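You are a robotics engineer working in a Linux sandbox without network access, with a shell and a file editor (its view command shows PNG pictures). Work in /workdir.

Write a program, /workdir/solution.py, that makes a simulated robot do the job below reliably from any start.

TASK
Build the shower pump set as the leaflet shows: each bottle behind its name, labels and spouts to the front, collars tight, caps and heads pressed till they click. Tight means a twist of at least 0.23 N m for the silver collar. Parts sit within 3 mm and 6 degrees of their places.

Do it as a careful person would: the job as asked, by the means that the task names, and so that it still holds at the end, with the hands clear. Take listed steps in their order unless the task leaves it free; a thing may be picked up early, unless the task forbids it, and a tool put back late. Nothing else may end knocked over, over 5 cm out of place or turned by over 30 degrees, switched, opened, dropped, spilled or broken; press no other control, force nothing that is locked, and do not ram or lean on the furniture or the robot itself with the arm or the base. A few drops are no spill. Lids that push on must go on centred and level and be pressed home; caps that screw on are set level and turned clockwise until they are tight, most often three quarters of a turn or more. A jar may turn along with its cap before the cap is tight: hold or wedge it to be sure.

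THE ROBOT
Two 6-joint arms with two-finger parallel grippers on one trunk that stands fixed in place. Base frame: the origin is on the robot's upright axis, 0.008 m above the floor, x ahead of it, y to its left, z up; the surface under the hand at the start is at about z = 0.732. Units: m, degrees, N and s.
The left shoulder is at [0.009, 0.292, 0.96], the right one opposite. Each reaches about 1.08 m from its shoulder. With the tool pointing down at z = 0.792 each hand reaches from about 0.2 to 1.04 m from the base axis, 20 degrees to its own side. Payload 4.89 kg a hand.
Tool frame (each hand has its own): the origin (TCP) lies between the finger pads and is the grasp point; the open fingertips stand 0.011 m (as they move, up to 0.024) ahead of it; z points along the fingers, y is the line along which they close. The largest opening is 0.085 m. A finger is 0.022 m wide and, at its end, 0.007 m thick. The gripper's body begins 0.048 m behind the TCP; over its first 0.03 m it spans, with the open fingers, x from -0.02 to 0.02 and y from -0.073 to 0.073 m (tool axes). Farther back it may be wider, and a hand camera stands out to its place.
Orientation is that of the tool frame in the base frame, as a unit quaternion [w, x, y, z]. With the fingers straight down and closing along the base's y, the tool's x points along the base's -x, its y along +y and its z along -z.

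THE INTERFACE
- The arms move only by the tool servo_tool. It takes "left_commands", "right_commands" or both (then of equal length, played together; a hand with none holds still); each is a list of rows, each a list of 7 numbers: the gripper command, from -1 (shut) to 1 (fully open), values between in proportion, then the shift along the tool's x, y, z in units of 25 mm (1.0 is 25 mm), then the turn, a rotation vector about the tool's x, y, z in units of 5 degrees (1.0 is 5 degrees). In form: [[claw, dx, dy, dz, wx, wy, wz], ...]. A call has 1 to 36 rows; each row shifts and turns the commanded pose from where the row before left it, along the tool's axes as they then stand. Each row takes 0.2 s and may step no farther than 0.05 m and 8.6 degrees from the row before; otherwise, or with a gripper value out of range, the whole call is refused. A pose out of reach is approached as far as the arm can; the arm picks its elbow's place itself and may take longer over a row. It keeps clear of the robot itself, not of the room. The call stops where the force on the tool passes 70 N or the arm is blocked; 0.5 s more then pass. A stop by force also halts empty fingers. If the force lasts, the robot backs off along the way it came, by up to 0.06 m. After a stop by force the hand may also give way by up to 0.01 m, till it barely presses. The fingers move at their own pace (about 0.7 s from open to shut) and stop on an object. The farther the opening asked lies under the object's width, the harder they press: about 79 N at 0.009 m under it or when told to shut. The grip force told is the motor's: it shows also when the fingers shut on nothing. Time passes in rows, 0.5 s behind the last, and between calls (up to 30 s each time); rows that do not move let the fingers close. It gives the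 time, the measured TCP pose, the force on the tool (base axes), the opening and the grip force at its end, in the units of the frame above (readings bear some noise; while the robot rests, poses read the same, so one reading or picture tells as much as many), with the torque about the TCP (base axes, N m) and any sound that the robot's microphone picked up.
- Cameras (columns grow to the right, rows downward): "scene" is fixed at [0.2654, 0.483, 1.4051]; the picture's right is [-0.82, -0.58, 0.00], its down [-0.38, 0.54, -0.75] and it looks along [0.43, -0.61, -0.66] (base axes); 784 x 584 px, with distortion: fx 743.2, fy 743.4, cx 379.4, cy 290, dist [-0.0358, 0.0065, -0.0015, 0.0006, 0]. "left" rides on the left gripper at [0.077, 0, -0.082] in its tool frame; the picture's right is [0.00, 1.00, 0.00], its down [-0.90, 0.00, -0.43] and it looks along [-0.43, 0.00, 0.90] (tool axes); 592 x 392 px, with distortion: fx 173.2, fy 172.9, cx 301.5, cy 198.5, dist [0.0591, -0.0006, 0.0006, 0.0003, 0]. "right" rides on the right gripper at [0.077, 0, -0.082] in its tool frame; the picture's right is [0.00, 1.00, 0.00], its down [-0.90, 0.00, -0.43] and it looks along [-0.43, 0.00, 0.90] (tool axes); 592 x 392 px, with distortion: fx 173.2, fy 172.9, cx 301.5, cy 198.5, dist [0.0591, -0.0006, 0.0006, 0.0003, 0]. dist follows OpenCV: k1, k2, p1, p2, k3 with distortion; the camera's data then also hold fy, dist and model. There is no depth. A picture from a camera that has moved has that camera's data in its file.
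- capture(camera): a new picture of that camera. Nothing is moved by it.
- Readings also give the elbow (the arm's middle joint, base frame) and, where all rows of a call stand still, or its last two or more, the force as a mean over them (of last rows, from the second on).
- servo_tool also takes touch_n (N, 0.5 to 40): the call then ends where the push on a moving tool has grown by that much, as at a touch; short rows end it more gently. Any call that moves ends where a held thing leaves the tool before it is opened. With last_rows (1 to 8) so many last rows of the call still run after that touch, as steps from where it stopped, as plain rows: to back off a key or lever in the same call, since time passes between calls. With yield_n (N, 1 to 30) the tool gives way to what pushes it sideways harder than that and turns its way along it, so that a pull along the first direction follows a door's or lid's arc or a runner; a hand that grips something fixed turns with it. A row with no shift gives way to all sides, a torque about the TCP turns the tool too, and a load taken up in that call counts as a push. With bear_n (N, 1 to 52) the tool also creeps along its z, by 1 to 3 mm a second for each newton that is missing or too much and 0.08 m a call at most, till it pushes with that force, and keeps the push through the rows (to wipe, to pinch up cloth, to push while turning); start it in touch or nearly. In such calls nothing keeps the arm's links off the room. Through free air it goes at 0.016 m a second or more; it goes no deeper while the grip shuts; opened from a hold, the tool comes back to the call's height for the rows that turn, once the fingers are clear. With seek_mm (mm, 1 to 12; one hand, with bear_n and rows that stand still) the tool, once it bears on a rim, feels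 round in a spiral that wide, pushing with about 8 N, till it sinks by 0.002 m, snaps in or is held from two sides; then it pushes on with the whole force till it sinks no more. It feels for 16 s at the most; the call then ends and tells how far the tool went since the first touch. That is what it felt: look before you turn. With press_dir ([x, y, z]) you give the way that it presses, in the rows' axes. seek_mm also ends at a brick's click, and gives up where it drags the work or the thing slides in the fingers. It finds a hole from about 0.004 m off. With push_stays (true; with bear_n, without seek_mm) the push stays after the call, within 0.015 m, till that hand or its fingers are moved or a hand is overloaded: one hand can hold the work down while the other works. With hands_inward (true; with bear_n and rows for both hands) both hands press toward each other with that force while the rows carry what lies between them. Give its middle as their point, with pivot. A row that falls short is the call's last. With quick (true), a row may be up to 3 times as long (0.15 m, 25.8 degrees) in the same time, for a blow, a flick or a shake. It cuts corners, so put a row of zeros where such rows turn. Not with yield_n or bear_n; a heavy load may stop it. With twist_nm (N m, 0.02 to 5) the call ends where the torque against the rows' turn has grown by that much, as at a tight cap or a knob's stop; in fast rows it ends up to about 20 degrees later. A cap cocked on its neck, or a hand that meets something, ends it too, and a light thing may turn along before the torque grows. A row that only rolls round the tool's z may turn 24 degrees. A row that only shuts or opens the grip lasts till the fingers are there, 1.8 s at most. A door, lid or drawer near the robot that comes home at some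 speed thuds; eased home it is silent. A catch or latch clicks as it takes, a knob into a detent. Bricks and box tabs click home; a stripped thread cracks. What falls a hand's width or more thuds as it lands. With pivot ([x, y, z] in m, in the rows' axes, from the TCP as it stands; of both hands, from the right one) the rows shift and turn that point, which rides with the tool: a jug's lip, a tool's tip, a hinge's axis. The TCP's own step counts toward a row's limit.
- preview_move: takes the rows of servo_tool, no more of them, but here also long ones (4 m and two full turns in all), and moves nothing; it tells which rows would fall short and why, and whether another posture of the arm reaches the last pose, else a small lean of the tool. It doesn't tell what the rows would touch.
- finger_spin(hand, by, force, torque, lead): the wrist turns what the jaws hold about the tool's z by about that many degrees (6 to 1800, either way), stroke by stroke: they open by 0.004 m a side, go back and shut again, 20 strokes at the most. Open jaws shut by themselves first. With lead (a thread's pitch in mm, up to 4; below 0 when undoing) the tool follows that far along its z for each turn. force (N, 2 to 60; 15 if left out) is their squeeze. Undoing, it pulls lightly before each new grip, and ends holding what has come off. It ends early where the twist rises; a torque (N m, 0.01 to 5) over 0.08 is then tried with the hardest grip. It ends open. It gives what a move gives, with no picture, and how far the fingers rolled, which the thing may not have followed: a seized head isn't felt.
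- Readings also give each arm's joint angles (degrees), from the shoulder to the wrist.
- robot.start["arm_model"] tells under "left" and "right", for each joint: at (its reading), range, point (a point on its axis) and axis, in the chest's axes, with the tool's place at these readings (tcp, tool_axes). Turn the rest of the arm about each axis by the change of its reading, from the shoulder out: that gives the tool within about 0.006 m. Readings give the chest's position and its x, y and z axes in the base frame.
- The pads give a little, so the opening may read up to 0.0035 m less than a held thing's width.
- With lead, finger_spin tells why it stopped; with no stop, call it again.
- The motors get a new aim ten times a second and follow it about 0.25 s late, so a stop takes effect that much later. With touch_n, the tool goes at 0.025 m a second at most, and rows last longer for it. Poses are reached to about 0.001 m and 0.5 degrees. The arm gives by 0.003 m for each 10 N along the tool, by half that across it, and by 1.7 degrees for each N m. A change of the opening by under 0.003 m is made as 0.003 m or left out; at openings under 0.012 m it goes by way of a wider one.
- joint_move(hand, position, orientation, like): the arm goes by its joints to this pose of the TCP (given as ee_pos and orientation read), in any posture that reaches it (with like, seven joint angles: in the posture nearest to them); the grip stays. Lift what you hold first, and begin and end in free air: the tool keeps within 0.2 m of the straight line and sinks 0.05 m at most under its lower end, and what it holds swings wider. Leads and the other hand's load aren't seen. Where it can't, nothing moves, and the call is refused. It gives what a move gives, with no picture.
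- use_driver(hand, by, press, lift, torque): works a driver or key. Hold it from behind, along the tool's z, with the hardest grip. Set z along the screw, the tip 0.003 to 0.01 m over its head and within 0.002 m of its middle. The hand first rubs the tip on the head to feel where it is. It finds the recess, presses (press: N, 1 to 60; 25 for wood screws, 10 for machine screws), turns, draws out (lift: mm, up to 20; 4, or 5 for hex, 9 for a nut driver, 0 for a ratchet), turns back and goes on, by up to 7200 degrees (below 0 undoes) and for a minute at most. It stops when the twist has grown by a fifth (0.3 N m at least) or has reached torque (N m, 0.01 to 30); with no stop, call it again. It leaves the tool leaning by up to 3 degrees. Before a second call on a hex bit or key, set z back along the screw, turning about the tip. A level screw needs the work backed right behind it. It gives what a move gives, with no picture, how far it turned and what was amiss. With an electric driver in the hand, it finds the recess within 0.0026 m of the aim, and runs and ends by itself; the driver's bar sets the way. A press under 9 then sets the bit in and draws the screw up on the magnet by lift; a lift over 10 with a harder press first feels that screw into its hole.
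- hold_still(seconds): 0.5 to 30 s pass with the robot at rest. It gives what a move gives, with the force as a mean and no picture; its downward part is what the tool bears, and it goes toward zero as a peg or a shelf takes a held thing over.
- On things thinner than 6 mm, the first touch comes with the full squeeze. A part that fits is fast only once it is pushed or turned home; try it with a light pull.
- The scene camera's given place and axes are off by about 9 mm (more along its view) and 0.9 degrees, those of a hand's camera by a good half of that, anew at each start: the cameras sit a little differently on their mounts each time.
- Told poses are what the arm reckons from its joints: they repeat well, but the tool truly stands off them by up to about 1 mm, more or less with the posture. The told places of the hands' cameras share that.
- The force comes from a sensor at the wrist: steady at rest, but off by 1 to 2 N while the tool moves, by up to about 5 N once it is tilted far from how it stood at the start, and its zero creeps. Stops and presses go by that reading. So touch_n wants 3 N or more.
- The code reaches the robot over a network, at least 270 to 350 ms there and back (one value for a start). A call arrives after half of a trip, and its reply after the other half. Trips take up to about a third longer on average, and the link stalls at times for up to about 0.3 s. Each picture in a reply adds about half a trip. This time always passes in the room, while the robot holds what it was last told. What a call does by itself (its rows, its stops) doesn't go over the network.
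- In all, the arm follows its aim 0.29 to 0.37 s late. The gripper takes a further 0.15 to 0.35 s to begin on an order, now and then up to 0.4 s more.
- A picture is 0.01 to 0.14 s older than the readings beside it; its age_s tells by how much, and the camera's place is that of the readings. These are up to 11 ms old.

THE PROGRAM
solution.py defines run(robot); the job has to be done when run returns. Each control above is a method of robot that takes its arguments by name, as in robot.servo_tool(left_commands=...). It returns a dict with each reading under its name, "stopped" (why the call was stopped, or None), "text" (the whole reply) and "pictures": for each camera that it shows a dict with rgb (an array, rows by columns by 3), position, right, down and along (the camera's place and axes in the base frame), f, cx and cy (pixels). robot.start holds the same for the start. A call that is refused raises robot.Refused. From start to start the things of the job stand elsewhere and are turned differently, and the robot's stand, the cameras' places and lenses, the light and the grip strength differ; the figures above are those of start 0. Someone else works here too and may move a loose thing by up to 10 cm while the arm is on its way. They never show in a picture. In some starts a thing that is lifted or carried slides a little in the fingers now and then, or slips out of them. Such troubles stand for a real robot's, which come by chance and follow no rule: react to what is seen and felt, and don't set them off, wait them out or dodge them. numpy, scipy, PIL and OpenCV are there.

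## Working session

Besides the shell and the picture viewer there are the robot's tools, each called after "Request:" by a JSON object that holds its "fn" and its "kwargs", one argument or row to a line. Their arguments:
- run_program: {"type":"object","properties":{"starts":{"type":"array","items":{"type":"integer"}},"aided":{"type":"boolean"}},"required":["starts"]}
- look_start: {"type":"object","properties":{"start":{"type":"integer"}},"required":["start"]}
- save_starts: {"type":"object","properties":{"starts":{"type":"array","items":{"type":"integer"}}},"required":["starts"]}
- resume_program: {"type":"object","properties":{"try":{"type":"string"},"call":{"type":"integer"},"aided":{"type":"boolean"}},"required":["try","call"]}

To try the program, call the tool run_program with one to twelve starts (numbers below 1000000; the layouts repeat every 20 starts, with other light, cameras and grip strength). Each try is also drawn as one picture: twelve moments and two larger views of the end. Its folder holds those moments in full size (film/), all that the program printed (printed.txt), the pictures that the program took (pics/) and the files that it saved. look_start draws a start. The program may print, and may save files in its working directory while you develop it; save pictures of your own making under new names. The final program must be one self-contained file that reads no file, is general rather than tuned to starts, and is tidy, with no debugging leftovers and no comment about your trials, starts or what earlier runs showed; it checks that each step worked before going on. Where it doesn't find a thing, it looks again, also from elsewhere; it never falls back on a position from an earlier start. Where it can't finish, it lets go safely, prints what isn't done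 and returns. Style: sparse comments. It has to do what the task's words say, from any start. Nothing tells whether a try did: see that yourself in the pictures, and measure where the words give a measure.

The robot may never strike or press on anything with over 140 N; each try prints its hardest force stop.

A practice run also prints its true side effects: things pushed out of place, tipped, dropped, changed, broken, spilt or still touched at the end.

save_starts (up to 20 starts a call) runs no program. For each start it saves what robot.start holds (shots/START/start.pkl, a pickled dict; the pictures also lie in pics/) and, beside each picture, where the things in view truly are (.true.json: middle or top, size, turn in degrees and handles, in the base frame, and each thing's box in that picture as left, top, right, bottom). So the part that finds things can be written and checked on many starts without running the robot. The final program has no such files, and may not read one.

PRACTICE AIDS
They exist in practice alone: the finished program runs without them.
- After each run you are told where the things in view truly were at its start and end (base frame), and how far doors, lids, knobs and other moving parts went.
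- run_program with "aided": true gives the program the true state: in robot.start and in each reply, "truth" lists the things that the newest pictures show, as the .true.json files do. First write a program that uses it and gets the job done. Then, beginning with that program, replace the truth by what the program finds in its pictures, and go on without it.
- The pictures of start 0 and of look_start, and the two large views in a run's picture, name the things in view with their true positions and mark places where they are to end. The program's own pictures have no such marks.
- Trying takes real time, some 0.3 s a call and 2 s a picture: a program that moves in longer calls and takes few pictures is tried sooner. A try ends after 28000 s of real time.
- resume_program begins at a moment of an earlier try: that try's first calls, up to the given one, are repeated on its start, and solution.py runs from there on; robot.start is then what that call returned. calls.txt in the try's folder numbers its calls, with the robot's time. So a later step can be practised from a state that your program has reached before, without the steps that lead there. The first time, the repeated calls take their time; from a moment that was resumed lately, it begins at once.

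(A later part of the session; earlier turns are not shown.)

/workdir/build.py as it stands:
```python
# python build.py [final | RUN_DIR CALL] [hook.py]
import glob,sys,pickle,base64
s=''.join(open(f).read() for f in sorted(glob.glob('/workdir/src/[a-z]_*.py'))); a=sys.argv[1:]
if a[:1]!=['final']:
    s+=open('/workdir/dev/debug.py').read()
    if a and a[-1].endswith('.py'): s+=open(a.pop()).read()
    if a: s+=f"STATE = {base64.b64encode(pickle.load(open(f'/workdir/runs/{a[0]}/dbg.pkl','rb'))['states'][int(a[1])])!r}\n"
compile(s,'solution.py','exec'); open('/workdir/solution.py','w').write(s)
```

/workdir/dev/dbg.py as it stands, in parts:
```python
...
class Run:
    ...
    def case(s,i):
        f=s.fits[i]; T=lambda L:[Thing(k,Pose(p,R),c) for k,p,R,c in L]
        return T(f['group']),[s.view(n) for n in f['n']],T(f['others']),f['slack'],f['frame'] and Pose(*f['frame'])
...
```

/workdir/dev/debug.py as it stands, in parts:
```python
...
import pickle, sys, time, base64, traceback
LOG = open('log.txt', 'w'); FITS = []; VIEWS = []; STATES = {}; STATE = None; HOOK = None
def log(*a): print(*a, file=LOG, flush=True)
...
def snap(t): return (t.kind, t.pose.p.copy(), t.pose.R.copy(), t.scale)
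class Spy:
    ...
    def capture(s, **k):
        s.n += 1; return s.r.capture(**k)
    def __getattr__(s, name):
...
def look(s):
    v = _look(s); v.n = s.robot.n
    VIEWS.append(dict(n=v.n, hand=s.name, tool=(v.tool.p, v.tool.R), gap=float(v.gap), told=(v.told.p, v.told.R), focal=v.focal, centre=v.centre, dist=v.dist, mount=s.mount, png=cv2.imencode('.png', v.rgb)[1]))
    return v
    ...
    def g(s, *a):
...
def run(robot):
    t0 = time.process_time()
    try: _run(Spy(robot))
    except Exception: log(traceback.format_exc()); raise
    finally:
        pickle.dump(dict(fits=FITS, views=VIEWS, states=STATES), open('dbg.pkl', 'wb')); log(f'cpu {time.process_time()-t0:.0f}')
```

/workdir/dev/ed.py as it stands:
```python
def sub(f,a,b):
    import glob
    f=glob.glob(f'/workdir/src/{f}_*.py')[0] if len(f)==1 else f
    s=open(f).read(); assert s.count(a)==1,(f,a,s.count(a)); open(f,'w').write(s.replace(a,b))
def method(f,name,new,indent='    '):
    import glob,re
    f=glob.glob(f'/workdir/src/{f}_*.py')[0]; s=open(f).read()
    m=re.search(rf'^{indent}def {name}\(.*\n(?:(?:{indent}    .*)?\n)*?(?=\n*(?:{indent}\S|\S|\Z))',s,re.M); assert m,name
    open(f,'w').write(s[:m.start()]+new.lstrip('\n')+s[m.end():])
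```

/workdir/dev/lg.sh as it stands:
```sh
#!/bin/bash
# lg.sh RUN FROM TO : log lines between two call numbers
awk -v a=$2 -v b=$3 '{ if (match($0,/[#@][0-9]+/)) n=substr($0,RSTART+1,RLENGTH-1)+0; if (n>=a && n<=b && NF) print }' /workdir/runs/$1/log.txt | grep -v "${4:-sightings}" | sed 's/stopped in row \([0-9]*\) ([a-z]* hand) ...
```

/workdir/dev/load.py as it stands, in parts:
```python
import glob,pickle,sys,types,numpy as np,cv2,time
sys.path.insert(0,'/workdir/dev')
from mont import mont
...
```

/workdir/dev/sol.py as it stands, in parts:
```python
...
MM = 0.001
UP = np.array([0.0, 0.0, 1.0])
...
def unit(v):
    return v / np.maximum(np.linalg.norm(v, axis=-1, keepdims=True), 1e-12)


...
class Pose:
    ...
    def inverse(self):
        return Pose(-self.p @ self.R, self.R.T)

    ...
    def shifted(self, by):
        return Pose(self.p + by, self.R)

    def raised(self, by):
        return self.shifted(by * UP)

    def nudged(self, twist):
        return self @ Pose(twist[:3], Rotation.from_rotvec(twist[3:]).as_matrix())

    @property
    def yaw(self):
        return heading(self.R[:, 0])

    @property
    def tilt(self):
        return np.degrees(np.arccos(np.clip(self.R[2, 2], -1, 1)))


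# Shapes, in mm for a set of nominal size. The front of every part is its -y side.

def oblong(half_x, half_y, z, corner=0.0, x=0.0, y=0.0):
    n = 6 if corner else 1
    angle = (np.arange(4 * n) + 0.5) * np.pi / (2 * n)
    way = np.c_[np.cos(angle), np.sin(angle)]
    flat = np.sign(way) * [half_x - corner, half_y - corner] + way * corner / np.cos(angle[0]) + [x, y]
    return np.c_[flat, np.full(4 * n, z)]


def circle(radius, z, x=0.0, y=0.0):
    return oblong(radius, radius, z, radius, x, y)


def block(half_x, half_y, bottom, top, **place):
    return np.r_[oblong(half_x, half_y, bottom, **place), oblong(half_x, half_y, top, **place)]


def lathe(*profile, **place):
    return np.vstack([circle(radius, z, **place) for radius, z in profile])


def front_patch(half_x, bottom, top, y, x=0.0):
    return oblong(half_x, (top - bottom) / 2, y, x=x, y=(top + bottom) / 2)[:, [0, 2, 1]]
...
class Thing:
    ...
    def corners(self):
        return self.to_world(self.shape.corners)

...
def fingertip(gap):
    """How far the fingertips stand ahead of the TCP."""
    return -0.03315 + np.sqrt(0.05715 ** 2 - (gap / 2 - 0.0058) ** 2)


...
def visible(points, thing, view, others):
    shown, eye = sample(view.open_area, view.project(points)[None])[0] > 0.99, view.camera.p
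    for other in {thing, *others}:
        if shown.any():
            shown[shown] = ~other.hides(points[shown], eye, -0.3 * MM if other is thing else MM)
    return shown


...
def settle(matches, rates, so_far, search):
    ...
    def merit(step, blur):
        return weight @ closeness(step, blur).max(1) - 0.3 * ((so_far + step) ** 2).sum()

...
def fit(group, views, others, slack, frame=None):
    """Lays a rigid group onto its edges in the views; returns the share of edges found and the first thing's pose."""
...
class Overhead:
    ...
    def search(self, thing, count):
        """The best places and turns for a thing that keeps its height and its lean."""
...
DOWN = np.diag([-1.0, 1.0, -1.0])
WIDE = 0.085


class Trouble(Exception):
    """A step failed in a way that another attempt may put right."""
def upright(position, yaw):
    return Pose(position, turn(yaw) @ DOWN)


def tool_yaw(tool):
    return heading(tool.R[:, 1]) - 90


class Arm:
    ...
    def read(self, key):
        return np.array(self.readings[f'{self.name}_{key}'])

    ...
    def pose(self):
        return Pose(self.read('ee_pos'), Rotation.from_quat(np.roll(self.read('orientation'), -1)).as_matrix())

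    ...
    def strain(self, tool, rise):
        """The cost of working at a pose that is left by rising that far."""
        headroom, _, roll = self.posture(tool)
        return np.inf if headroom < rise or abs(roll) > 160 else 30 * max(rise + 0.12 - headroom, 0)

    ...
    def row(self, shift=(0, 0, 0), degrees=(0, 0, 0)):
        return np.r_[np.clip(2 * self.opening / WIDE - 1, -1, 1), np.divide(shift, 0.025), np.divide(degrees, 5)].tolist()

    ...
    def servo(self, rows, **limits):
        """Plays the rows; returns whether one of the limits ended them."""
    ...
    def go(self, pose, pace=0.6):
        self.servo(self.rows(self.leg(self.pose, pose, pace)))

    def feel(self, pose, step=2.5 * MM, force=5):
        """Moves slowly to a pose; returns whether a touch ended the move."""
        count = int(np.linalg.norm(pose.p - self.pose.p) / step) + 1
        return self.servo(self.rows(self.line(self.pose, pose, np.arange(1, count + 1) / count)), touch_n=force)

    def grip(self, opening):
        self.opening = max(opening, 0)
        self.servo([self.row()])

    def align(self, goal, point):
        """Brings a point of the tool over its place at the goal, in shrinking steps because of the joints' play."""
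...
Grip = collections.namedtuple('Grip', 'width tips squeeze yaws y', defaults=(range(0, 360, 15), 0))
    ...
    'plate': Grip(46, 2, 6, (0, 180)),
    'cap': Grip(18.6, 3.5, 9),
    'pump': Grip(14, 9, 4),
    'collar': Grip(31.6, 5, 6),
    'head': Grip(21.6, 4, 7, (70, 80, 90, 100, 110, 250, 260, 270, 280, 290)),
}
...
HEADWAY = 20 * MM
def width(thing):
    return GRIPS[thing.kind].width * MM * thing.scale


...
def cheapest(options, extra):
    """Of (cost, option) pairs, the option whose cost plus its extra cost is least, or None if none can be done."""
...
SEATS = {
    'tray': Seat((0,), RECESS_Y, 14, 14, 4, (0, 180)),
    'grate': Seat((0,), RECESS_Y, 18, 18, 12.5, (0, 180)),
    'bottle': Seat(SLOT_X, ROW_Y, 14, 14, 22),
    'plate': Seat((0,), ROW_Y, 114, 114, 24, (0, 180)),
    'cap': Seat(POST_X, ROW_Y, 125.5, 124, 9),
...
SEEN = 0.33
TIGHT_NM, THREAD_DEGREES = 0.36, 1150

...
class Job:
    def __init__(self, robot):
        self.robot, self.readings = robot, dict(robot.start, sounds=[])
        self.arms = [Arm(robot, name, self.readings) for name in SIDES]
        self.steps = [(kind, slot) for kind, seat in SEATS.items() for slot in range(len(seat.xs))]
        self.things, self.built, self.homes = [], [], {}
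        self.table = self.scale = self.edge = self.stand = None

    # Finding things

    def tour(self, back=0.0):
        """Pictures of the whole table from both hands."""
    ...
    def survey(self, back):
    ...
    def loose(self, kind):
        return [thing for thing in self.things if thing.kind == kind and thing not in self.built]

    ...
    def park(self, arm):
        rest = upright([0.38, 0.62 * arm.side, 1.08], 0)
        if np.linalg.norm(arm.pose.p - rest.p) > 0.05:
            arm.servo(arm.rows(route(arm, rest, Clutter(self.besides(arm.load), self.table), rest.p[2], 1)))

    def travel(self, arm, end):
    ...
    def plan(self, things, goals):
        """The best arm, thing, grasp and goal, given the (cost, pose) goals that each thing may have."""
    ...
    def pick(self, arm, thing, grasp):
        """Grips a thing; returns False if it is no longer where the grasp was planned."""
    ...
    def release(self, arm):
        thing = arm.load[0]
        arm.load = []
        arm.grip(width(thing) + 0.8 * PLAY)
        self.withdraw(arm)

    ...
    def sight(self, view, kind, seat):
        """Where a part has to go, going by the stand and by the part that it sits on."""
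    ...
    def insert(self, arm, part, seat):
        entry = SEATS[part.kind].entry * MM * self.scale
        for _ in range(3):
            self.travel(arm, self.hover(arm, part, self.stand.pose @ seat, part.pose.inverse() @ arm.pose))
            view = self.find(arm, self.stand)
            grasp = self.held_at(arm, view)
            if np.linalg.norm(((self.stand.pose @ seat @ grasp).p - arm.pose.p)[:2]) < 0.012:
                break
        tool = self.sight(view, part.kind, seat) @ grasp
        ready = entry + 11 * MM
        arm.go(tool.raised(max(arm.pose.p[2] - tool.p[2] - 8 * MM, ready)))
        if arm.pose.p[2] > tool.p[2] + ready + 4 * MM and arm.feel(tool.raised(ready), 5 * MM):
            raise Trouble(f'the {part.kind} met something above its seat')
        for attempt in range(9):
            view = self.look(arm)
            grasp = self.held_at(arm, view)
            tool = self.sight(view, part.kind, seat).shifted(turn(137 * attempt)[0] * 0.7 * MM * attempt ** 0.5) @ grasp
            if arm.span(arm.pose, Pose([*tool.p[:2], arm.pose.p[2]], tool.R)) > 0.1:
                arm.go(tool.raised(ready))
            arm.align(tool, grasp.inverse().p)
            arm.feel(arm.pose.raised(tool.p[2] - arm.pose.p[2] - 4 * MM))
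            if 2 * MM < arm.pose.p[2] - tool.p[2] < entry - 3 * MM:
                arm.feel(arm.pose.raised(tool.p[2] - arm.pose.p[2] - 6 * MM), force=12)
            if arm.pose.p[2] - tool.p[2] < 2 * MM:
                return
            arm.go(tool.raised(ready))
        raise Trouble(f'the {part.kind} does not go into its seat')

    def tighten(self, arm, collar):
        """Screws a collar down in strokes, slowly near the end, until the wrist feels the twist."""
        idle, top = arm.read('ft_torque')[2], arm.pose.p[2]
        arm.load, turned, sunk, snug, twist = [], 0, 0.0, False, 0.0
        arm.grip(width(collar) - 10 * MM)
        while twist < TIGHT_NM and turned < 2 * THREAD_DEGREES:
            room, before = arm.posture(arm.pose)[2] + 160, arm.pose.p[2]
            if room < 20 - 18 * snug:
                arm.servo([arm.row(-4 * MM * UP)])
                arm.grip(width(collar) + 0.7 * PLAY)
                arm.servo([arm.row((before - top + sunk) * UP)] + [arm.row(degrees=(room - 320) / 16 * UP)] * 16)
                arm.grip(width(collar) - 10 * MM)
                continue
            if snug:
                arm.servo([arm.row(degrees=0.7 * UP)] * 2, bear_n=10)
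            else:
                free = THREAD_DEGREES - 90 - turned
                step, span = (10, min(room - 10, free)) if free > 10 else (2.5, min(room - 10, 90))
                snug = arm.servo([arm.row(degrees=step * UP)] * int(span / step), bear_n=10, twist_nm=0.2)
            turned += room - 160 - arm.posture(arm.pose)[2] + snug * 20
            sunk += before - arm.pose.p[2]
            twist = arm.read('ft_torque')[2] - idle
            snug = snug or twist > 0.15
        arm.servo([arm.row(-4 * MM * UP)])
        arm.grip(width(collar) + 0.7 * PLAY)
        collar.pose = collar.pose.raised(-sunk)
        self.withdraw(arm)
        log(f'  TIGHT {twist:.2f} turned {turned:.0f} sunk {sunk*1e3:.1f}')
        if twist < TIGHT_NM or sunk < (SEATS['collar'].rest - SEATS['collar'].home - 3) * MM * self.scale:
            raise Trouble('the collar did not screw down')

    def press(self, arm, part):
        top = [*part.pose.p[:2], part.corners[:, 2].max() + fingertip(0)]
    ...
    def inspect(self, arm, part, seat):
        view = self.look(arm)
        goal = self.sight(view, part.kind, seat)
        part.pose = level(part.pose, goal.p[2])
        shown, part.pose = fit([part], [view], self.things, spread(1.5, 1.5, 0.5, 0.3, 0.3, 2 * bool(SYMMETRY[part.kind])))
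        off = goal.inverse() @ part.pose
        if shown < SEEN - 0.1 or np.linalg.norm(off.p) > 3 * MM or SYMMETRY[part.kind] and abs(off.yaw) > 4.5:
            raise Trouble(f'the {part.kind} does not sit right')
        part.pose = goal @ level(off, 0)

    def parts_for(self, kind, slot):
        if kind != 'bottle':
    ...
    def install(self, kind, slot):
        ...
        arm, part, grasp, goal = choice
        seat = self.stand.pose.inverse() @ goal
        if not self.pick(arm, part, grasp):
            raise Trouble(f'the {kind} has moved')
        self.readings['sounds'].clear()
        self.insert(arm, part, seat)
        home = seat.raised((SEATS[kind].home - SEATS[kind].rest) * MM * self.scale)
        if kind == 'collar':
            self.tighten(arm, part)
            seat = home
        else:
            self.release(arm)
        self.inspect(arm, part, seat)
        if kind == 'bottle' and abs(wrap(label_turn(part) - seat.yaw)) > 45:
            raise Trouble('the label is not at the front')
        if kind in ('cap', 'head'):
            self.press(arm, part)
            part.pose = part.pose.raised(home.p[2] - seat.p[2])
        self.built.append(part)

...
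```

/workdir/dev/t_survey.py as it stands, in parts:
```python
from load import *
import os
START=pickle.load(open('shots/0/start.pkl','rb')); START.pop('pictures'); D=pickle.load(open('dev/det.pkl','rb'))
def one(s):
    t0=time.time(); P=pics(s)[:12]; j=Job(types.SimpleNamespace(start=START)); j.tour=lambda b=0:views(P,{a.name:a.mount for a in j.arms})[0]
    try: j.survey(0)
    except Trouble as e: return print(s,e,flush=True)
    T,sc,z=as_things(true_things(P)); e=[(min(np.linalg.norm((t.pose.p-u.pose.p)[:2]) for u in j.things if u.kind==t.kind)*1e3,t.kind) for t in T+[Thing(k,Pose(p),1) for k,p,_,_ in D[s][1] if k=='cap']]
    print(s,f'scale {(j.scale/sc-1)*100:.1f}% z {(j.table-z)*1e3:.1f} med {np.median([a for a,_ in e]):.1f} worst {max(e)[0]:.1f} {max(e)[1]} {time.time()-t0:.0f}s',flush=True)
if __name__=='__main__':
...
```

View /workdir/pics/m.png

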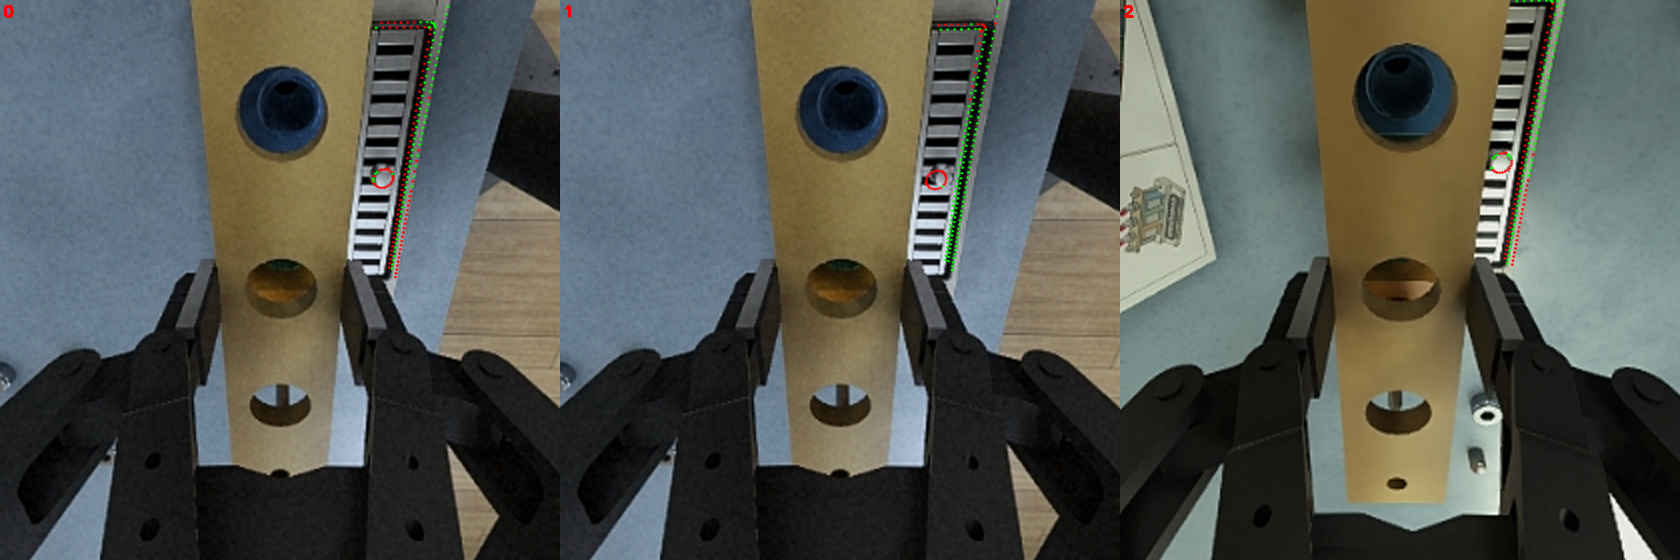

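```bash
cd /workdir && cat > /tmp/e3.py <<'E'
import sys; sys.path.insert(0,'/workdir/dev')
from ed import *
sub('b',"        if shown.any():\n","        if shown.any() and (thing.kind, other.kind) != ('grate', 'tray'):\n")
sub('b',"- 0.3 * ((so_far + step) ** 2).sum()","- (0.3 + 0.01 * weight.sum()) * ((so_far + step) ** 2).sum()")
E
python /tmp/e3.py; cat > /tmp/t.py <<'E'
import sys; sys.path.insert(0,'/workdir/dev')
from dbg import *
for s in (41,42,43,45,46,47,48,51,54):
    R=Run(f'019_start{s}'); n=next(f['n'] for f in R.fits if f['who']=='held_at' and f['group'][0][0]=='plate')
    i=next(i for i,f in enumerate(R.fits) if f['n']==n); g,V,o,sl,fr=R.case(i); out=[]
    for sh,p in ((R.fits[i]['shown'],Pose(*R.fits[i]['pose'])),fit(g,V,o,sl,fr)):
        d=g[0].pose.inverse()@p; out.append(f'{sh:.2f} ({d.p[0]*1e3:.1f},{d.p[1]*1e3:.1f},{d.yaw:.1f})')
    print(s,*out)
E
OMP_NUM_THREADS=1 python /tmp/t.py; dev/lg.sh 019_start54 425 439 'sightings'; grep -h OFF runs/019_*/log.txt | awk '{d=sqrt($3*$3+$4*$4); n[$2]++; s[$2]+=d; if(d>m[$2])m[$2]=d} END{for(k in n)print k,n[k],s[k]/n[k],m[k]}'; python dev/dbg.py 019_start54 $(grep "@43[0-7] \(held_at\|inspect\|sight pump\)" runs/019_start54/log.txt | sed 's/ *fit\([0-9]*\).*/\1:52/' | tail -4)
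```

```text
41 0.64 (-0.7,0.2,0.1) 0.70 (-0.7,0.5,0.1)
42 0.62 (0.8,-0.5,-0.1) 0.66 (0.7,0.1,0.1)
43 0.65 (-0.2,0.4,-0.3) 0.69 (-0.5,1.0,-0.0)
45 0.66 (-1.3,4.5,0.5) 0.71 (-0.6,-0.8,0.3)
46 0.59 (-0.5,4.7,0.4) 0.57 (-0.3,0.3,0.2)
47 0.59 (0.1,-0.3,0.1) 0.65 (-0.9,0.3,0.0)
48 0.60 (-0.5,-1.0,0.0) 0.63 (-0.7,-0.3,-0.3)
51 0.64 (-0.2,4.6,0.2) 0.67 (-0.5,-0.3,0.2)
54 0.61 (0.1,-0.3,0.1) 0.65 (-0.1,0.2,-0.0)
#425 t1070 r feel n7 g30 -> 726.8 -323.4 775.4 y29.1 F -0.4 0.5 0.7 T -0.01 gap 30.0/0  
fit290 @426 track head 0.64 d -0.3 -0.1 0.0 r 0.0 0.0 -0.5
#427 t1073 r grip n1 g13 -> 726.9 -323.5 775.5 y29.1 F -0.9 0.7 3.8 T -0.01 gap 20.5/94  
insert @427 right head 726.4 -323.8 747.6 y-62 t0 [58.0 31.8 161.7 y-0 t0]
#428 t1080 r travel n29 g13 -> 528.3 -172.4 959.3 y153.3 F 0.1 -0.1 0.1 T -0.02 gap 20.5/94  
fit291 @429 track stand 0.56 d 0.1 -0.3 -0.0 r 0.0 -0.0 -0.0
fit296 @429 held_at head 0.73 d 0.0 -0.2 -0.1 r 0.0 0.4 -0.4
fit297 @429 held_at head 0.72 d 0.1 -0.2 -0.5 r 0.0 1.1 -0.6
fit298 @429 sight stand 0.56 d 1.0 -0.2 -0.7 r 0.2 0.3 0.0
fit299 @429 sight pump 0.36 d 1.1 0.4 -0.0 r 0.0 -0.1 0.0
#430 t1084 r go n2 g13 -> 527.4 -171.3 951.3 y154.2 F 0.0 0.7 0.4 T -0.02 gap 20.5/94  
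fit300 @431 held_at head 0.75 d 0.4 -0.1 -0.0 r 0.0 0.3 -0.2
fit301 @431 held_at head 0.75 d 0.6 -0.1 -0.4 r 0.0 0.5 -0.2
fit302 @431 sight stand 0.56 d 1.3 -0.8 -0.5 r 0.2 0.3 -0.0
fit303 @431 sight pump 0.38 d 1.4 0.4 -0.0 r 0.0 -0.1 0.0
#432 t1086 r align n1 g13 -> 527.1 -172.3 950.5 y154.2 F 0.5 0.6 0.3 T -0.02 gap 20.5/94  
#433 t1087 r align n1 g13 -> 526.8 -171.5 949.5 y154.2 F -0.5 0.6 0.9 T -0.01 gap 20.5/94  
#434 t1089 r feel n7 g13 -> 527.2 -171.9 937.3 y154.2 F -0.2 0.6 2.1 T -0.01 gap 20.5/93 STOP7 touch
release @434 right
#435 t1091 r grip n1 g28 -> 527.2 -171.9 937.4 y154.2 F -0.5 0.8 0.8 T 0.0 gap 28.1/1  thud
#436 t1092 r go n3 g28 -> 526.3 -171.8 971.6 y154.2 F 0.4 1.7 0.6 T -0.01 gap 28.1/0  
inspect @436 right head 527.5 -172.0 909.2 y63 t1 [58.0 31.8 161.7 y-0 t0]
fit304 @437 sight stand 0.57 d 0.5 -0.6 -0.5 r 0.3 0.2 -0.1
fit305 @437 sight pump 0.59 d 1.1 0.3 -0.0 r 0.0 -0.1 0.0
fit306 @437 inspect head 0.17 d 0.5 1.6 -0.0 r -0.0 0.0 -1.4
TROUBLE ('head', 2) the head does not sit right
== install @437 head 2
pick @437 right head 526.3 -173.2 908.8 y61 t0 [0.0 0.0 27.6 y-90 t180]
#438 t1096 r travel n8 g30 -> 526.3 -173.0 970.7 y151.4 F 0.3 1.5 0.0 T -0.03 gap 30.8/0  
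fit307 @439 track head 0.14 d 0.2 1.2 -0.0 r 0.0 -0.0 0.1
cap 12 0.643346 1.10454
pump 18 0.684009 1.33417
plate 6 0.773788 1.52315
head 17 0.778587 2.10238
bottle 32 0.624216 2.20907
grate 11 0.720245 1.04403
collar 18 1.03054 4.83839
tray 11 0.564446 0.8544
```

View /workdir/pics/m.png

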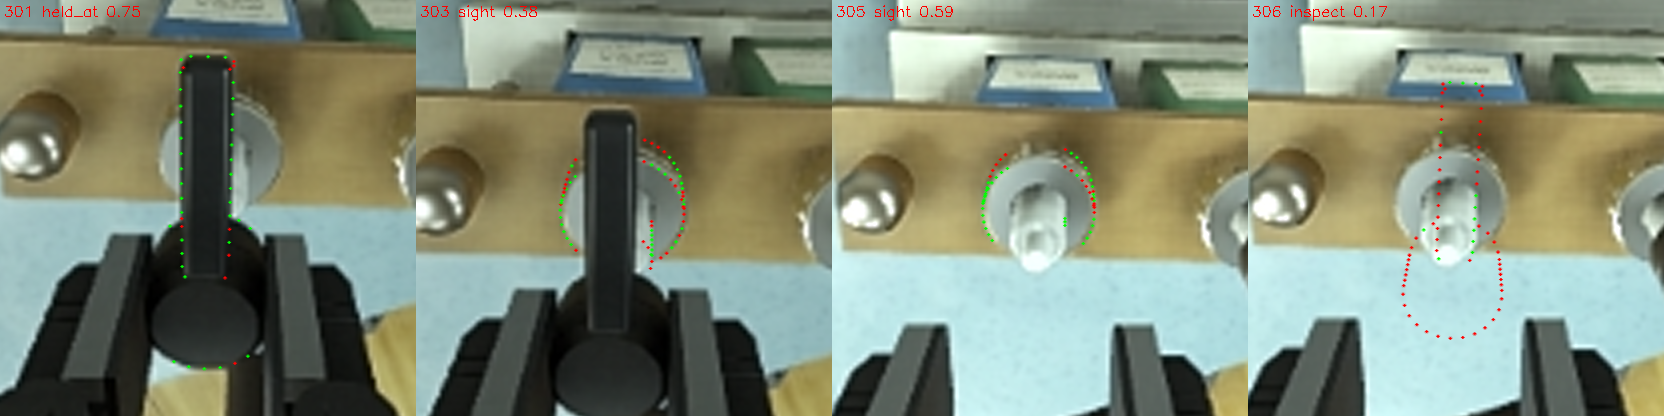

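```bash
cd /workdir && cat > /tmp/t.py <<'E'
import re,glob
for f in sorted(glob.glob('runs/019_*/log.txt')):
    s=open(f).read(); tb,sc=map(float,re.search(r'table (\S+) scale (\S+)',s).groups()); out=[]
    for blk in s.split('== install')[1:]:
        m=re.search(r'inspect @\d+ \w+ (head|cap) \S+ \S+ (\S+) .*\[\S+ \S+ (\S+)',blk)
        if m:
            sn=re.search(r'(touch_n|bear_n)=(\d+).*snap',blk); z=re.findall(r'(?:feel|press) n\d+ g0 \S+ -> \S+ \S+ (\S+)',blk)
            out.append(f"{m[1][0]} {float(m[2])-tb*1e3-float(m[3]):+.1f} s{sn and sn[2]} d{float(z[0])-float(z[-1]) if z else 0:.1f}")
    if out: print(f[14:16],' | '.join(out))
E
python /tmp/t.py; grep -B4 "OFF collar" runs/019_*/log.txt | grep -B4 "OFF collar \(-\?[2-9]\|\S* -\?[2-9]\)" | cut -c15-140; grep -A22 "tighten @" runs/019_start41/log.txt | sed -n '14,23p' | cut -c1-150
```

```text
41 c -0.2 s25 d1.2 | c -0.4 s25 d1.2 | h -1.2 s25 d5.2 | h -0.4 s25 d7.0 | h -0.2 s40 d7.4
42 c +0.1 s25 d1.2 | c -0.3 s25 d1.4 | h -1.2 s25 d6.3 | h -2.4 s25 d5.2 | h -1.6 s25 d6.5
43 c -0.1 s40 d1.5 | c +0.0 s40 d1.2 | h -1.8 s25 d5.4 | h -1.9 s25 d5.6 | h -1.4 s25 d6.0
47 c +0.2 s25 d1.4 | c +0.2 s25 d1.2 | h -1.7 s25 d4.8 | h -1.5 s25 d4.5 | h -2.0 s5 d0.0
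48 c -0.0 s52 d1.3 | c -0.3 s40 d1.2 | h -1.1 s25 d6.3 | h -1.3 s25 d6.7 | h -1.4 s25 d5.7
54 c -2.5 s25 d1.4 | c +0.3 s40 d1.4 | h -1.2 s25 d5.1 | h -1.4 s25 d5.4 | h -0.1 sNone d0.0
54/log.txt- inspect @284 left collar 477.0 -276.2 866.7 y153 t0 [-58.0 31.8 119.5 y90 t0]
54/log.txt-  fit206 @285 sight stand 0.60 d -0.4 0.0 0.4 r 0.2 -0.3 -0.2
54/log.txt-  fit207 @285 sight pump 0.58 d 1.3 0.8 0.0 r -0.1 0.1 0.0
54/log.txt-  fit208 @285 inspect collar 0.29 d 3.9 1.3 0.2 r 0.0 0.0 -0.0
54/log.txt:  OFF collar -1.5 -4.6 -0.0 0.1
   #264 t575 l tighten n1 g21 -> 667.0 23.3 898.5 y-162.6 F 0.8 0.0 0.9 T 0.01 gap 31.2/72  
   #265 t577 l grip n1 g38 -> 667.1 23.0 897.3 y-162.6 F 0.4 -0.4 0.6 T 0.0 gap 37.9/0  
   #266 t582 l tighten n17 g38 -> 666.6 23.5 899.1 y137.2 F -0.2 0.1 0.5 T -0.01 gap 37.9/0  
   #267 t583 l grip n1 g21 -> 666.6 23.5 899.2 y137.2 F -0.1 0.4 0.9 T -0.01 gap 31.2/73  
   #268 t587 l tighten n27 g21 bear_n=10 twist_nm=0.2 -> 668.2 23.8 898.4 y1.0 F 1.1 0.6 1.1 T -0.47 gap 31.2/73 stopped in row 16 (left hand): the to
   #269 t588 l tighten n2 g21 bear_n=10 -> 668.4 23.8 898.3 y1.1 F 0.7 -0.5 11.1 T 0.02 gap 31.2/73  
   #270 t590 l tighten n2 g21 bear_n=10 -> 668.4 23.4 898.2 y-0.3 F 0.9 -1.7 8.6 T 0.06 gap 31.2/73  
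   #271 t591 l tighten n2 g21 bear_n=10 -> 668.8 23.5 898.4 y-1.5 F 0.6 -0.2 10.7 T 0.18 gap 31.2/73  
   #272 t593 l tighten n2 g21 bear_n=10 -> 668.9 23.9 898.4 y-2.3 F 1.2 -0.8 8.2 T 0.38 gap 31.2/73  
   #273 t594 l tighten n1 g21 -> 668.8 24.3 898.4 y-2.6 F 1.7 -1.5 0.8 T 0.43 gap 31.2/72  
```

```bash
cd /workdir
cat > /tmp/e4.py <<'E'
import sys; sys.path.insert(0,'/workdir/dev')
from ed import *
sub('e','''            if arm.pose.p[2] - tool.p[2] < 2 * MM:
                return
''','''            if arm.pose.p[2] - tool.p[2] < 2 * MM:
                if part.kind not in SNAPS or self.push(arm, part) or arm.pose.p[2] < tool.p[2] - 5 * MM:
                    return
''')
sub('e','TIGHT_NM, THREAD_DEGREES = 0.36, 1150',"TIGHT_NM = 0.36\nSNAPS = ('cap', 'head')")
sub('e','turned < 2 * THREAD_DEGREES','turned < 2200')
sub('e','free = THREAD_DEGREES - 90 - turned','free = self.thread - 150 - turned')
sub('e','else (2.5, min(room - 10, 90))','else (3, min(room - 10, 108))')
sub('e','''            raise Trouble('the collar did not screw down')
''','''            raise Trouble('the collar did not screw down')
        self.thread = turned
''')
sub('e','''self.edge = self.stand = None
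''','''self.edge = self.stand = None
        self.thread = 1000
''')
method('e','press','''
    @property
    def clicked(self):
        return 'snap' in str(self.readings['sounds'])

    def push(self, arm, part):
        """Bears down harder and harder until the part clicks or the hand has gone too far; returns whether it clicked."""
        seat, down = SEATS[part.kind], -UP @ arm.pose.R
        idle, floor, force = arm.read('contact_force')[2], arm.pose.p[2] - (seat.rest - seat.home + 4) * MM, 0
        for _ in range(10):
            if self.clicked or force > 56 or arm.pose.p[2] < floor:
                break
            arm.servo([arm.row(down * GIVE * min(59 - force, 14) / 3)] * 3)
            force = arm.read('contact_force')[2] - idle
        arm.servo([arm.row(-down * GIVE * force / 2)] * 2)
        log(f'  PUSH {part.kind} {force:.0f} {self.clicked}')
        return self.clicked

    def press(self, arm, part):
        top = [*part.pose.p[:2], part.corners[:, 2].max() + fingertip(0)]
        options = [(5 * (other is not arm) + abs(yaw) / 90, (other, upright(top, tool_yaw(arm.pose) + yaw)))
                   for other in self.arms for yaw in (0, 90, -90)]
        arm, tool = cheapest(options, lambda option: option[0].strain(option[1], 0.03)) or options[0][1]
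        arm.grip(0)
        self.travel(arm, tool.raised(HEADWAY))
        arm.align(tool, fingertip(0) * UP)
        arm.feel(arm.pose.raised(tool.p[2] - arm.pose.p[2] - 8 * MM))
        self.push(arm, part)
        arm.go(arm.pose.raised(0.03))
        if not self.clicked:
            raise Trouble(f'the {part.kind} did not click')
''')
sub('c','WIDE = 0.085\n','WIDE = 0.085\nGIVE = 0.3 * MM  # for each newton\n')
sub('d',"'cap': Grip(18.6, 3.5, 9)","'cap': Grip(18.6, 4.5, 9)")
sub('d',"'head': Grip(21.6, 4, 7,","'head': Grip(21.6, 4, 9,")
sub('e','''            self.tighten(arm, part)
            seat = home
        else:
            self.release(arm)
        self.inspect(arm, part, seat)
''','''            self.tighten(arm, part)
            part.pose = self.sight(self.look(arm), kind, home)
        else:
            self.release(arm)
            self.inspect(arm, part, home if self.clicked else seat)
''')
sub('e',"        if kind in ('cap', 'head'):\n","        if kind in SNAPS and not self.clicked:\n")
sub('e','''abs(off.yaw) > 4.5:
            raise Trouble(f'the {part.kind} does not sit right')
''','''abs(off.yaw) > 4.5:
            if not self.clicked:
                raise Trouble(f'the {part.kind} does not sit right')
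            off = Pose()
''')
sub('dev/debug.py',"        s.n += 1; return s.r.capture(**k)","        s.n += 1; r = s.r.capture(**k); TRUTH[s.n] = r.get('truth'); return r")
sub('dev/debug.py',"STATES = {};","STATES = {}; TRUTH = {}; EXTRA = [];")
sub('dev/debug.py',"states=STATES)","states=STATES, truth=TRUTH, extra=EXTRA)")
E
python /tmp/e4.py; cat > dev/h_drops.py <<'E'
def work(s):
    s.survey(0); rng=np.random.default_rng(int(s.table*1e6))
    parts=s.loose('pump')[::2]+s.loose('bottle')[:2]+s.loose('cap')+s.loose('head')+s.loose('collar')+s.loose('grate')
    for t in parts[4:]+parts[:4]:
        try:
            c=s.plan([t],lambda _:[(0,t.pose.shifted(0*UP))])
            if not c: continue
            arm,_,grasp,_=c
            if not s.pick(arm,t,grasp): continue
            home=t.pose; arm.load=[]; up=-UP@arm.pose.R; n=int(rng.integers(2,4))
            rows=[arm.row(up*.008)]+[arm.row(up*.024)]*(n+1); arm.opening=width(t)+.006; rows+=[arm.row(up*.024)]*(5-n)
            try: arm.servo(rows)
            except Trouble: pass
            ns=[arm.look().n]; s.things.remove(t); arm.opening=WIDE
            for yaw in (0,80,-80):
                L=[(b,upright([*(home.p+b*unit(arm.base-home.p))[:2],s.table+.24],yaw)) for b in np.arange(0,.4,.04)]
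                s.travel(arm,cheapest(L,lambda tool:arm.strain(tool,.01))); ns.append(s.look(arm).n)
            EXTRA.append(dict(thing=snap(t),ns=ns,others=[snap(o) for o in s.things],table=s.table))
        except Trouble as e: log('TROUBLE',e); arm.load=[]; arm.grip(WIDE); arm.go(arm.pose.raised(.03))
    for a in s.arms: a.opening=WIDE; s.park(a)
    EXTRA.append(dict(ns=[v.n for v in s.tour()],others=[snap(o) for o in s.things],table=s.table))
Job.work=work
E
python build.py dev/h_drops.py
```

```text
(no output)
```

Request:
{"fn": "run_program", "kwargs": {
  "starts": [60,64,68,69,71,72],
  "aided": true
}}

```text
start 60: the program ran to its end; ended at 535 s after 216 calls; force stops 12, the hardest at 155 N; side effects: none; picture: runs/020_start60/film.png
truly, at the start (base frame, m): pump stand middle [0.683, -0.176, 0.8], turned -97.0 degrees; black drip tray middle [0.54, -0.152, 0.74], turned -97.0 degrees; drip grate middle [0.442, -0.187, 0.744], turned 110.0 degrees; shampoo refill bottle middle [0.758, 0.195, 0.795], turned -87.0 degrees; white pump middle [0.736, -0.392, 0.823], turned -115.0 degrees; conditioner refill bottle middle [0.761, -0.009, 0.795], turned -94.0 degrees; white pump middle [0.717, -0.434, 0.823], turned -115.0 degrees; body wash refill bottle middle [0.76, 0.1, 0.795], turned -128.0 degrees; white pump middle [0.698, -0.475, 0.823], turned -115.0 degrees; bamboo top plate middle [0.516, 0.093, 0.737], turned 120.0 degrees; silver collar middle [0.696, 0.015, 0.74], turned -84.0 degrees; black pump head middle [0.567, -0.339, 0.742], turned -56.0 degrees; silver collar middle [0.644, 0.051, 0.74], turned -96.0 degrees; black pump head middle [0.543, -0.393, 0.742], turned -89.0 degrees; silver collar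 middle [0.672, 0.119, 0.74], turned 11.0 degrees; black pump head middle [0.582, -0.473, 0.742], turned -129.0 degrees
truly, at the end (base frame, m): pump stand middle [0.683, -0.176, 0.8], turned -97.0 degrees; black drip tray middle [0.54, -0.152, 0.74], turned -97.0 degrees; drip grate middle [0.443, -0.187, 0.744], turned 110.0 degrees; shampoo refill bottle middle [0.769, 0.191, 0.795], turned -88.0 degrees; white pump middle [0.739, -0.393, 0.823], turned -114.0 degrees; conditioner refill bottle middle [0.761, -0.009, 0.795], turned -94.0 degrees; white pump middle [0.72, -0.435, 0.823], turned -114.0 degrees; body wash refill bottle middle [0.765, 0.099, 0.795], turned -129.0 degrees; white pump middle [0.701, -0.476, 0.823], turned -115.0 degrees; bamboo top plate middle [0.516, 0.093, 0.737], turned 120.0 degrees; silver collar middle [0.696, 0.015, 0.74], turned -84.0 degrees; black pump head middle [0.573, -0.336, 0.742], turned -53.0 degrees; silver collar middle [0.647, 0.052, 0.74], turned -97.0 degrees; black pump head middle [0.55, -0.396, 0.742], turned -86.0 degrees; silver collar middle [0.677, 0.12, 0.74], turned 16.0 degrees; black pump head middle [0.586, -0.474, 0.742], turned -127.0 degrees

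start 64: the program ran to its end; ended at 528 s after 216 calls; force stops 11, the hardest at 118 N; side effects: none; picture: runs/020_start64/film.png
truly, at the start (base frame, m): pump stand middle [0.746, -0.074, 0.807], turned -89.0 degrees; black drip tray middle [0.545, -0.105, 0.744], turned -33.0 degrees; drip grate middle [0.493, -0.279, 0.748], turned 19.0 degrees; shampoo refill bottle middle [0.813, 0.314, 0.801], turned -70.0 degrees; white pump middle [0.811, -0.271, 0.831], turned -94.0 degrees; conditioner refill bottle middle [0.825, 0.109, 0.801], turned -107.0 degrees; white pump middle [0.807, -0.319, 0.831], turned -94.0 degrees; body wash refill bottle middle [0.806, 0.233, 0.801], turned -114.0 degrees; white pump middle [0.803, -0.366, 0.831], turned -94.0 degrees; bamboo top plate middle [0.543, 0.231, 0.741], turned -92.0 degrees; silver collar middle [0.752, 0.103, 0.744], turned -111.0 degrees; black pump head middle [0.694, -0.25, 0.746], turned 111.0 degrees; silver collar middle [0.608, 0.039, 0.744], turned -120.0 degrees; black pump head middle [0.667, -0.299, 0.746], turned -94.0 degrees; silver collar middle [0.655, 0.107, 0.744], turned 82.0 degrees; black pump head middle [0.634, -0.367, 0.746], turned 152.0 degrees
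truly, at the end (base frame, m): pump stand middle [0.746, -0.074, 0.807], turned -89.0 degrees; black drip tray middle [0.545, -0.105, 0.744], turned -33.0 degrees; drip grate middle [0.496, -0.282, 0.748], turned 19.0 degrees; shampoo refill bottle middle [0.815, 0.315, 0.801], turned -70.0 degrees; white pump middle [0.818, -0.272, 0.831], turned -94.0 degrees; conditioner refill bottle middle [0.825, 0.109, 0.801], turned -107.0 degrees; white pump middle [0.815, -0.32, 0.831], turned -94.0 degrees; body wash refill bottle middle [0.81, 0.234, 0.801], turned -114.0 degrees; white pump middle [0.811, -0.367, 0.831], turned -95.0 degrees; bamboo top plate middle [0.543, 0.231, 0.741], turned -92.0 degrees; silver collar middle [0.752, 0.103, 0.744], turned -111.0 degrees; black pump head middle [0.692, -0.253, 0.746], turned 111.0 degrees; silver collar middle [0.61, 0.039, 0.744], turned -120.0 degrees; black pump head middle [0.67, -0.3, 0.746], turned -94.0 degrees; silver collar middle [0.736, 0.147, 0.744], turned 82.0 degrees; black pump head middle [0.636, -0.367, 0.746], turned 152.0 degrees

start 68: the program ran to its end; ended at 571 s after 227 calls; force stops 13, the hardest at 137 N; side effects: none; picture: runs/020_start68/film.png
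truly, at the start (base frame, m): pump stand middle [0.74, -0.079, 0.795], turned -97.0 degrees; black drip tray middle [0.55, -0.096, 0.739], turned 18.0 degrees; drip grate middle [0.42, -0.229, 0.742], turned 2.0 degrees; shampoo refill bottle middle [0.799, 0.263, 0.79], turned -80.0 degrees; white pump middle [0.747, -0.274, 0.817], turned -96.0 degrees; conditioner refill bottle middle [0.747, 0.084, 0.79], turned -6.0 degrees; white pump middle [0.742, -0.317, 0.817], turned -96.0 degrees; body wash refill bottle middle [0.83, 0.186, 0.79], turned 166.0 degrees; white pump middle [0.738, -0.36, 0.817], turned -96.0 degrees; bamboo top plate middle [0.604, 0.149, 0.735], turned -102.0 degrees; silver collar middle [0.681, 0.089, 0.738], turned -84.0 degrees; black pump head middle [0.573, -0.195, 0.74], turned -124.0 degrees; silver collar middle [0.769, 0.186, 0.738], turned -27.0 degrees; black pump head middle [0.65, -0.245, 0.74], turned -57.0 degrees; silver collar middle [0.694, 0.218, 0.738], turned 57.0 degrees; black pump head middle [0.63, -0.378, 0.74], turned -176.0 degrees
truly, at the end (base frame, m): pump stand middle [0.74, -0.079, 0.795], turned -97.0 degrees; black drip tray middle [0.55, -0.096, 0.739], turned 18.0 degrees; drip grate middle [0.421, -0.229, 0.742], turned 2.0 degrees; shampoo refill bottle middle [0.915, 0.289, 0.754], turned -66.0 degrees; white pump middle [0.751, -0.275, 0.817], turned -95.0 degrees; conditioner refill bottle middle [0.751, 0.083, 0.79], turned -6.0 degrees; white pump middle [0.746, -0.318, 0.817], turned -96.0 degrees; body wash refill bottle middle [0.83, 0.186, 0.79], turned 166.0 degrees; white pump middle [0.742, -0.361, 0.817], turned -97.0 degrees; bamboo top plate middle [0.604, 0.149, 0.735],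 turned -102.0 degrees; silver collar middle [0.683, 0.09, 0.738], turned -87.0 degrees; black pump head middle [0.577, -0.197, 0.74], turned -125.0 degrees; silver collar middle [0.773, 0.184, 0.738], turned -26.0 degrees; black pump head middle [0.653, -0.246, 0.74], turned -58.0 degrees; silver collar middle [0.696, 0.218, 0.738], turned 56.0 degrees; black pump head middle [0.63, -0.382, 0.74], turned -175.0 degrees

start 69: the program ran to its end; ended at 551 s after 216 calls; force stops 12, the hardest at 234 N; side effects: none; picture: runs/020_start69/film.png
truly, at the start (base frame, m): pump stand middle [0.697, -0.04, 0.807], turned -137.0 degrees; black drip tray middle [0.497, -0.081, 0.752], turned -79.0 degrees; drip grate middle [0.419, -0.268, 0.755], turned -35.0 degrees; shampoo refill bottle middle [0.679, 0.336, 0.802], turned -178.0 degrees; white pump middle [0.769, -0.249, 0.828], turned -66.0 degrees; conditioner refill bottle middle [0.777, 0.152, 0.802], turned -69.0 degrees; white pump middle [0.786, -0.288, 0.828], turned -66.0 degrees; body wash refill bottle middle [0.695, 0.248, 0.802], turned -90.0 degrees; white pump middle [0.803, -0.326, 0.828], turned -66.0 degrees; bamboo top plate middle [0.433, 0.191, 0.748], turned -151.0 degrees; silver collar middle [0.522, 0.066, 0.751], turned -75.0 degrees; black pump head middle [0.582, -0.226, 0.753], turned -117.0 degrees; silver collar middle [0.677, 0.122, 0.751], turned -71.0 degrees; black pump head middle [0.669, -0.286, 0.753], turned -91.0 degrees; silver collar middle [0.631, 0.215, 0.751], turned -110.0 degrees; black pump head middle [0.676, -0.349, 0.753], turned -135.0 degrees
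truly, at the end (base frame, m): pump stand middle [0.697, -0.04, 0.807], turned -137.0 degrees; black drip tray middle [0.497, -0.081, 0.752], turned -79.0 degrees; drip grate middle [0.422, -0.272, 0.755], turned -35.0 degrees; white pump middle [0.771, -0.25, 0.828], turned -64.0 degrees; conditioner refill bottle middle [0.777, 0.152, 0.802], turned -69.0 degrees; white pump middle [0.789, -0.288, 0.828], turned -66.0 degrees; body wash refill bottle middle [0.697, 0.248, 0.802], turned -90.0 degrees; white pump middle [0.806, -0.327, 0.828], turned -65.0 degrees; bamboo top plate middle [0.433, 0.191, 0.748], turned -151.0 degrees; silver collar middle [0.523, 0.065, 0.751], turned -76.0 degrees; black pump head middle [0.586, -0.231, 0.753], turned -116.0 degrees; silver collar middle [0.68, 0.122, 0.751], turned -77.0 degrees; black pump head middle [0.67, -0.286, 0.753], turned -90.0 degrees; silver collar middle [0.631, 0.215, 0.751], turned -110.0 degrees; black pump head middle [0.679, -0.349, 0.753], turned -134.0 degrees; post cap middle [0.558, -0.396, 0.753], turned -102.0 degrees

start 71: the program ran to its end; ended at 530 s after 220 calls; force stops 12, the hardest at 142 N; side effects: none; picture: runs/020_start71/film.png
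truly, at the start (base frame, m): pump stand middle [0.666, 0.028, 0.813], turned -87.0 degrees; black drip tray middle [0.793, 0.013, 0.754], turned -97.0 degrees; drip grate middle [0.47, -0.286, 0.758], turned 51.0 degrees; shampoo refill bottle middle [0.794, 0.416, 0.808], turned -58.0 degrees; white pump middle [0.729, -0.177, 0.836], turned -72.0 degrees; conditioner refill bottle middle [0.762, 0.248, 0.808], turned -61.0 degrees; white pump middle [0.743, -0.22, 0.836], turned -72.0 degrees; body wash refill bottle middle [0.683, 0.345, 0.808], turned -34.0 degrees; white pump middle [0.756, -0.263, 0.836], turned -72.0 degrees; bamboo top plate middle [0.405, 0.303, 0.751], turned 50.0 degrees; silver collar middle [0.665, 0.245, 0.754], turned -94.0 degrees; black pump head middle [0.492, -0.072, 0.756], turned -103.0 degrees; silver collar middle [0.549, 0.243, 0.754], turned -65.0 degrees; black pump head middle [0.623, -0.186, 0.756], turned -68.0 degrees; silver collar middle [0.58, 0.322, 0.754], turned -99.0 degrees; black pump head middle [0.528, -0.128, 0.756], turned -67.0 degrees
truly, at the end (base frame, m): pump stand middle [0.666, 0.028, 0.813], turned -87.0 degrees; black drip tray middle [0.793, 0.013, 0.754], turned -97.0 degrees; drip grate middle [0.473, -0.289, 0.758], turned 51.0 degrees; shampoo refill bottle middle [0.799, 0.417, 0.808], turned -57.0 degrees; white pump middle [0.736, -0.178, 0.836], turned -73.0 degrees; conditioner refill bottle middle [0.762, 0.248, 0.808], turned -61.0 degrees; white pump middle [0.749, -0.221, 0.836], turned -73.0 degrees; body wash refill bottle middle [0.683, 0.353, 0.808], turned -36.0 degrees; white pump middle [0.762, -0.263, 0.836], turned -72.0 degrees; bamboo top plate middle [0.405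, 0.303, 0.751], turned 50.0 degrees; silver collar middle [0.665, 0.246, 0.754], turned -98.0 degrees; black pump head middle [0.497, -0.074, 0.756], turned -102.0 degrees; silver collar middle [0.548, 0.245, 0.754], turned -68.0 degrees; black pump head middle [0.627, -0.188, 0.756], turned -67.0 degrees; silver collar middle [0.581, 0.323, 0.754], turned -106.0 degrees; black pump head middle [0.531, -0.126, 0.756], turned -64.0 degrees

start 72: the program ran to its end; ended at 518 s after 217 calls; force stops 12, the hardest at 270 N; side effects: none; picture: runs/020_start72/film.png
truly, at the start (base frame, m): pump stand middle [0.766, -0.197, 0.802], turned 75.0 degrees; black drip tray middle [0.554, -0.218, 0.745], turned 53.0 degrees; drip grate middle [0.422, -0.417, 0.748], turned 41.0 degrees; shampoo refill bottle middle [0.85, 0.078, 0.796], turned -102.0 degrees; white pump middle [0.761, -0.417, 0.823], turned -111.0 degrees; conditioner refill bottle middle [0.743, -0.015, 0.796], turned -119.0 degrees; white pump middle [0.746, -0.458, 0.823], turned -111.0 degrees; body wash refill bottle middle [0.779, 0.076, 0.796], turned -104.0 degrees; white pump middle [0.73, -0.498, 0.823], turned -111.0 degrees; bamboo top plate middle [0.513, 0.165, 0.742], turned -109.0 degrees; silver collar middle [0.665, -0.049, 0.745], turned -63.0 degrees; black pump head middle [0.565, -0.345, 0.747], turned -82.0 degrees; silver collar middle [0.657, 0.028, 0.745], turned -98.0 degrees; black pump head middle [0.644, -0.387, 0.747], turned -93.0 degrees; silver collar middle [0.65, 0.131, 0.745], turned 14.0 degrees; black pump head middle [0.614, -0.474, 0.747], turned -81.0 degrees
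truly, at the end (base frame, m): pump stand middle [0.766, -0.197, 0.802], turned 75.0 degrees; black drip tray middle [0.554, -0.218, 0.745], turned 53.0 degrees; drip grate middle [0.402, -0.389, 0.748], turned 47.0 degrees; shampoo refill bottle middle [0.854, 0.078, 0.796], turned -102.0 degrees; white pump middle [0.765, -0.419, 0.823], turned -110.0 degrees; conditioner refill bottle middle [0.743, -0.015, 0.796], turned -119.0 degrees; white pump middle [0.749, -0.459, 0.823], turned -111.0 degrees; body wash refill bottle middle [0.779, 0.076, 0.796], turned -104.0 degrees; white pump middle [0.733, -0.499, 0.823], turned -112.0 degrees; bamboo top plate middle [0.513, 0.165, 0.742], turned -109.0 degrees; silver collar middle [0.668, -0.049, 0.745], turned -63.0 degrees; black pump head middle [0.573, -0.342, 0.747], turned -82.0 degrees; silver collar middle [0.658, 0.027, 0.745], turned -100.0 degrees; black pump head middle [0.649, -0.388, 0.747], turned -95.0 degrees; silver collar middle [0.65, 0.133, 0.745], turned 15.0 degrees; black pump head middle [0.617, -0.475, 0.747], turned -80.0 degrees
```

```bash
cd /workdir && python build.py && dev/lg.sh 020_start72 23 27
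```

```text
#23 t68 l feel n7 g28 -> 701.3 225.7 765.7 y0.2 F 0.5 -0.4 0.0 T 0.01 gap 27.3/0  
fit5 @24 track cap 0.41 d -0.7 0.5 0.0 r 0.0 0.0 0.0
#25 t70 l grip n1 g9 -> 701.4 225.9 765.5 y0.2 F 0.8 -0.1 0.1 T 0.02 gap 18.0/72  
#26 t72 l work n7 g24 -> 709.9 224.6 765.0 y0.2 F 0.5 -0.3 5.0 T 0.0 gap 18.0/72 STOP4 force on the tool passed its limit a 
```

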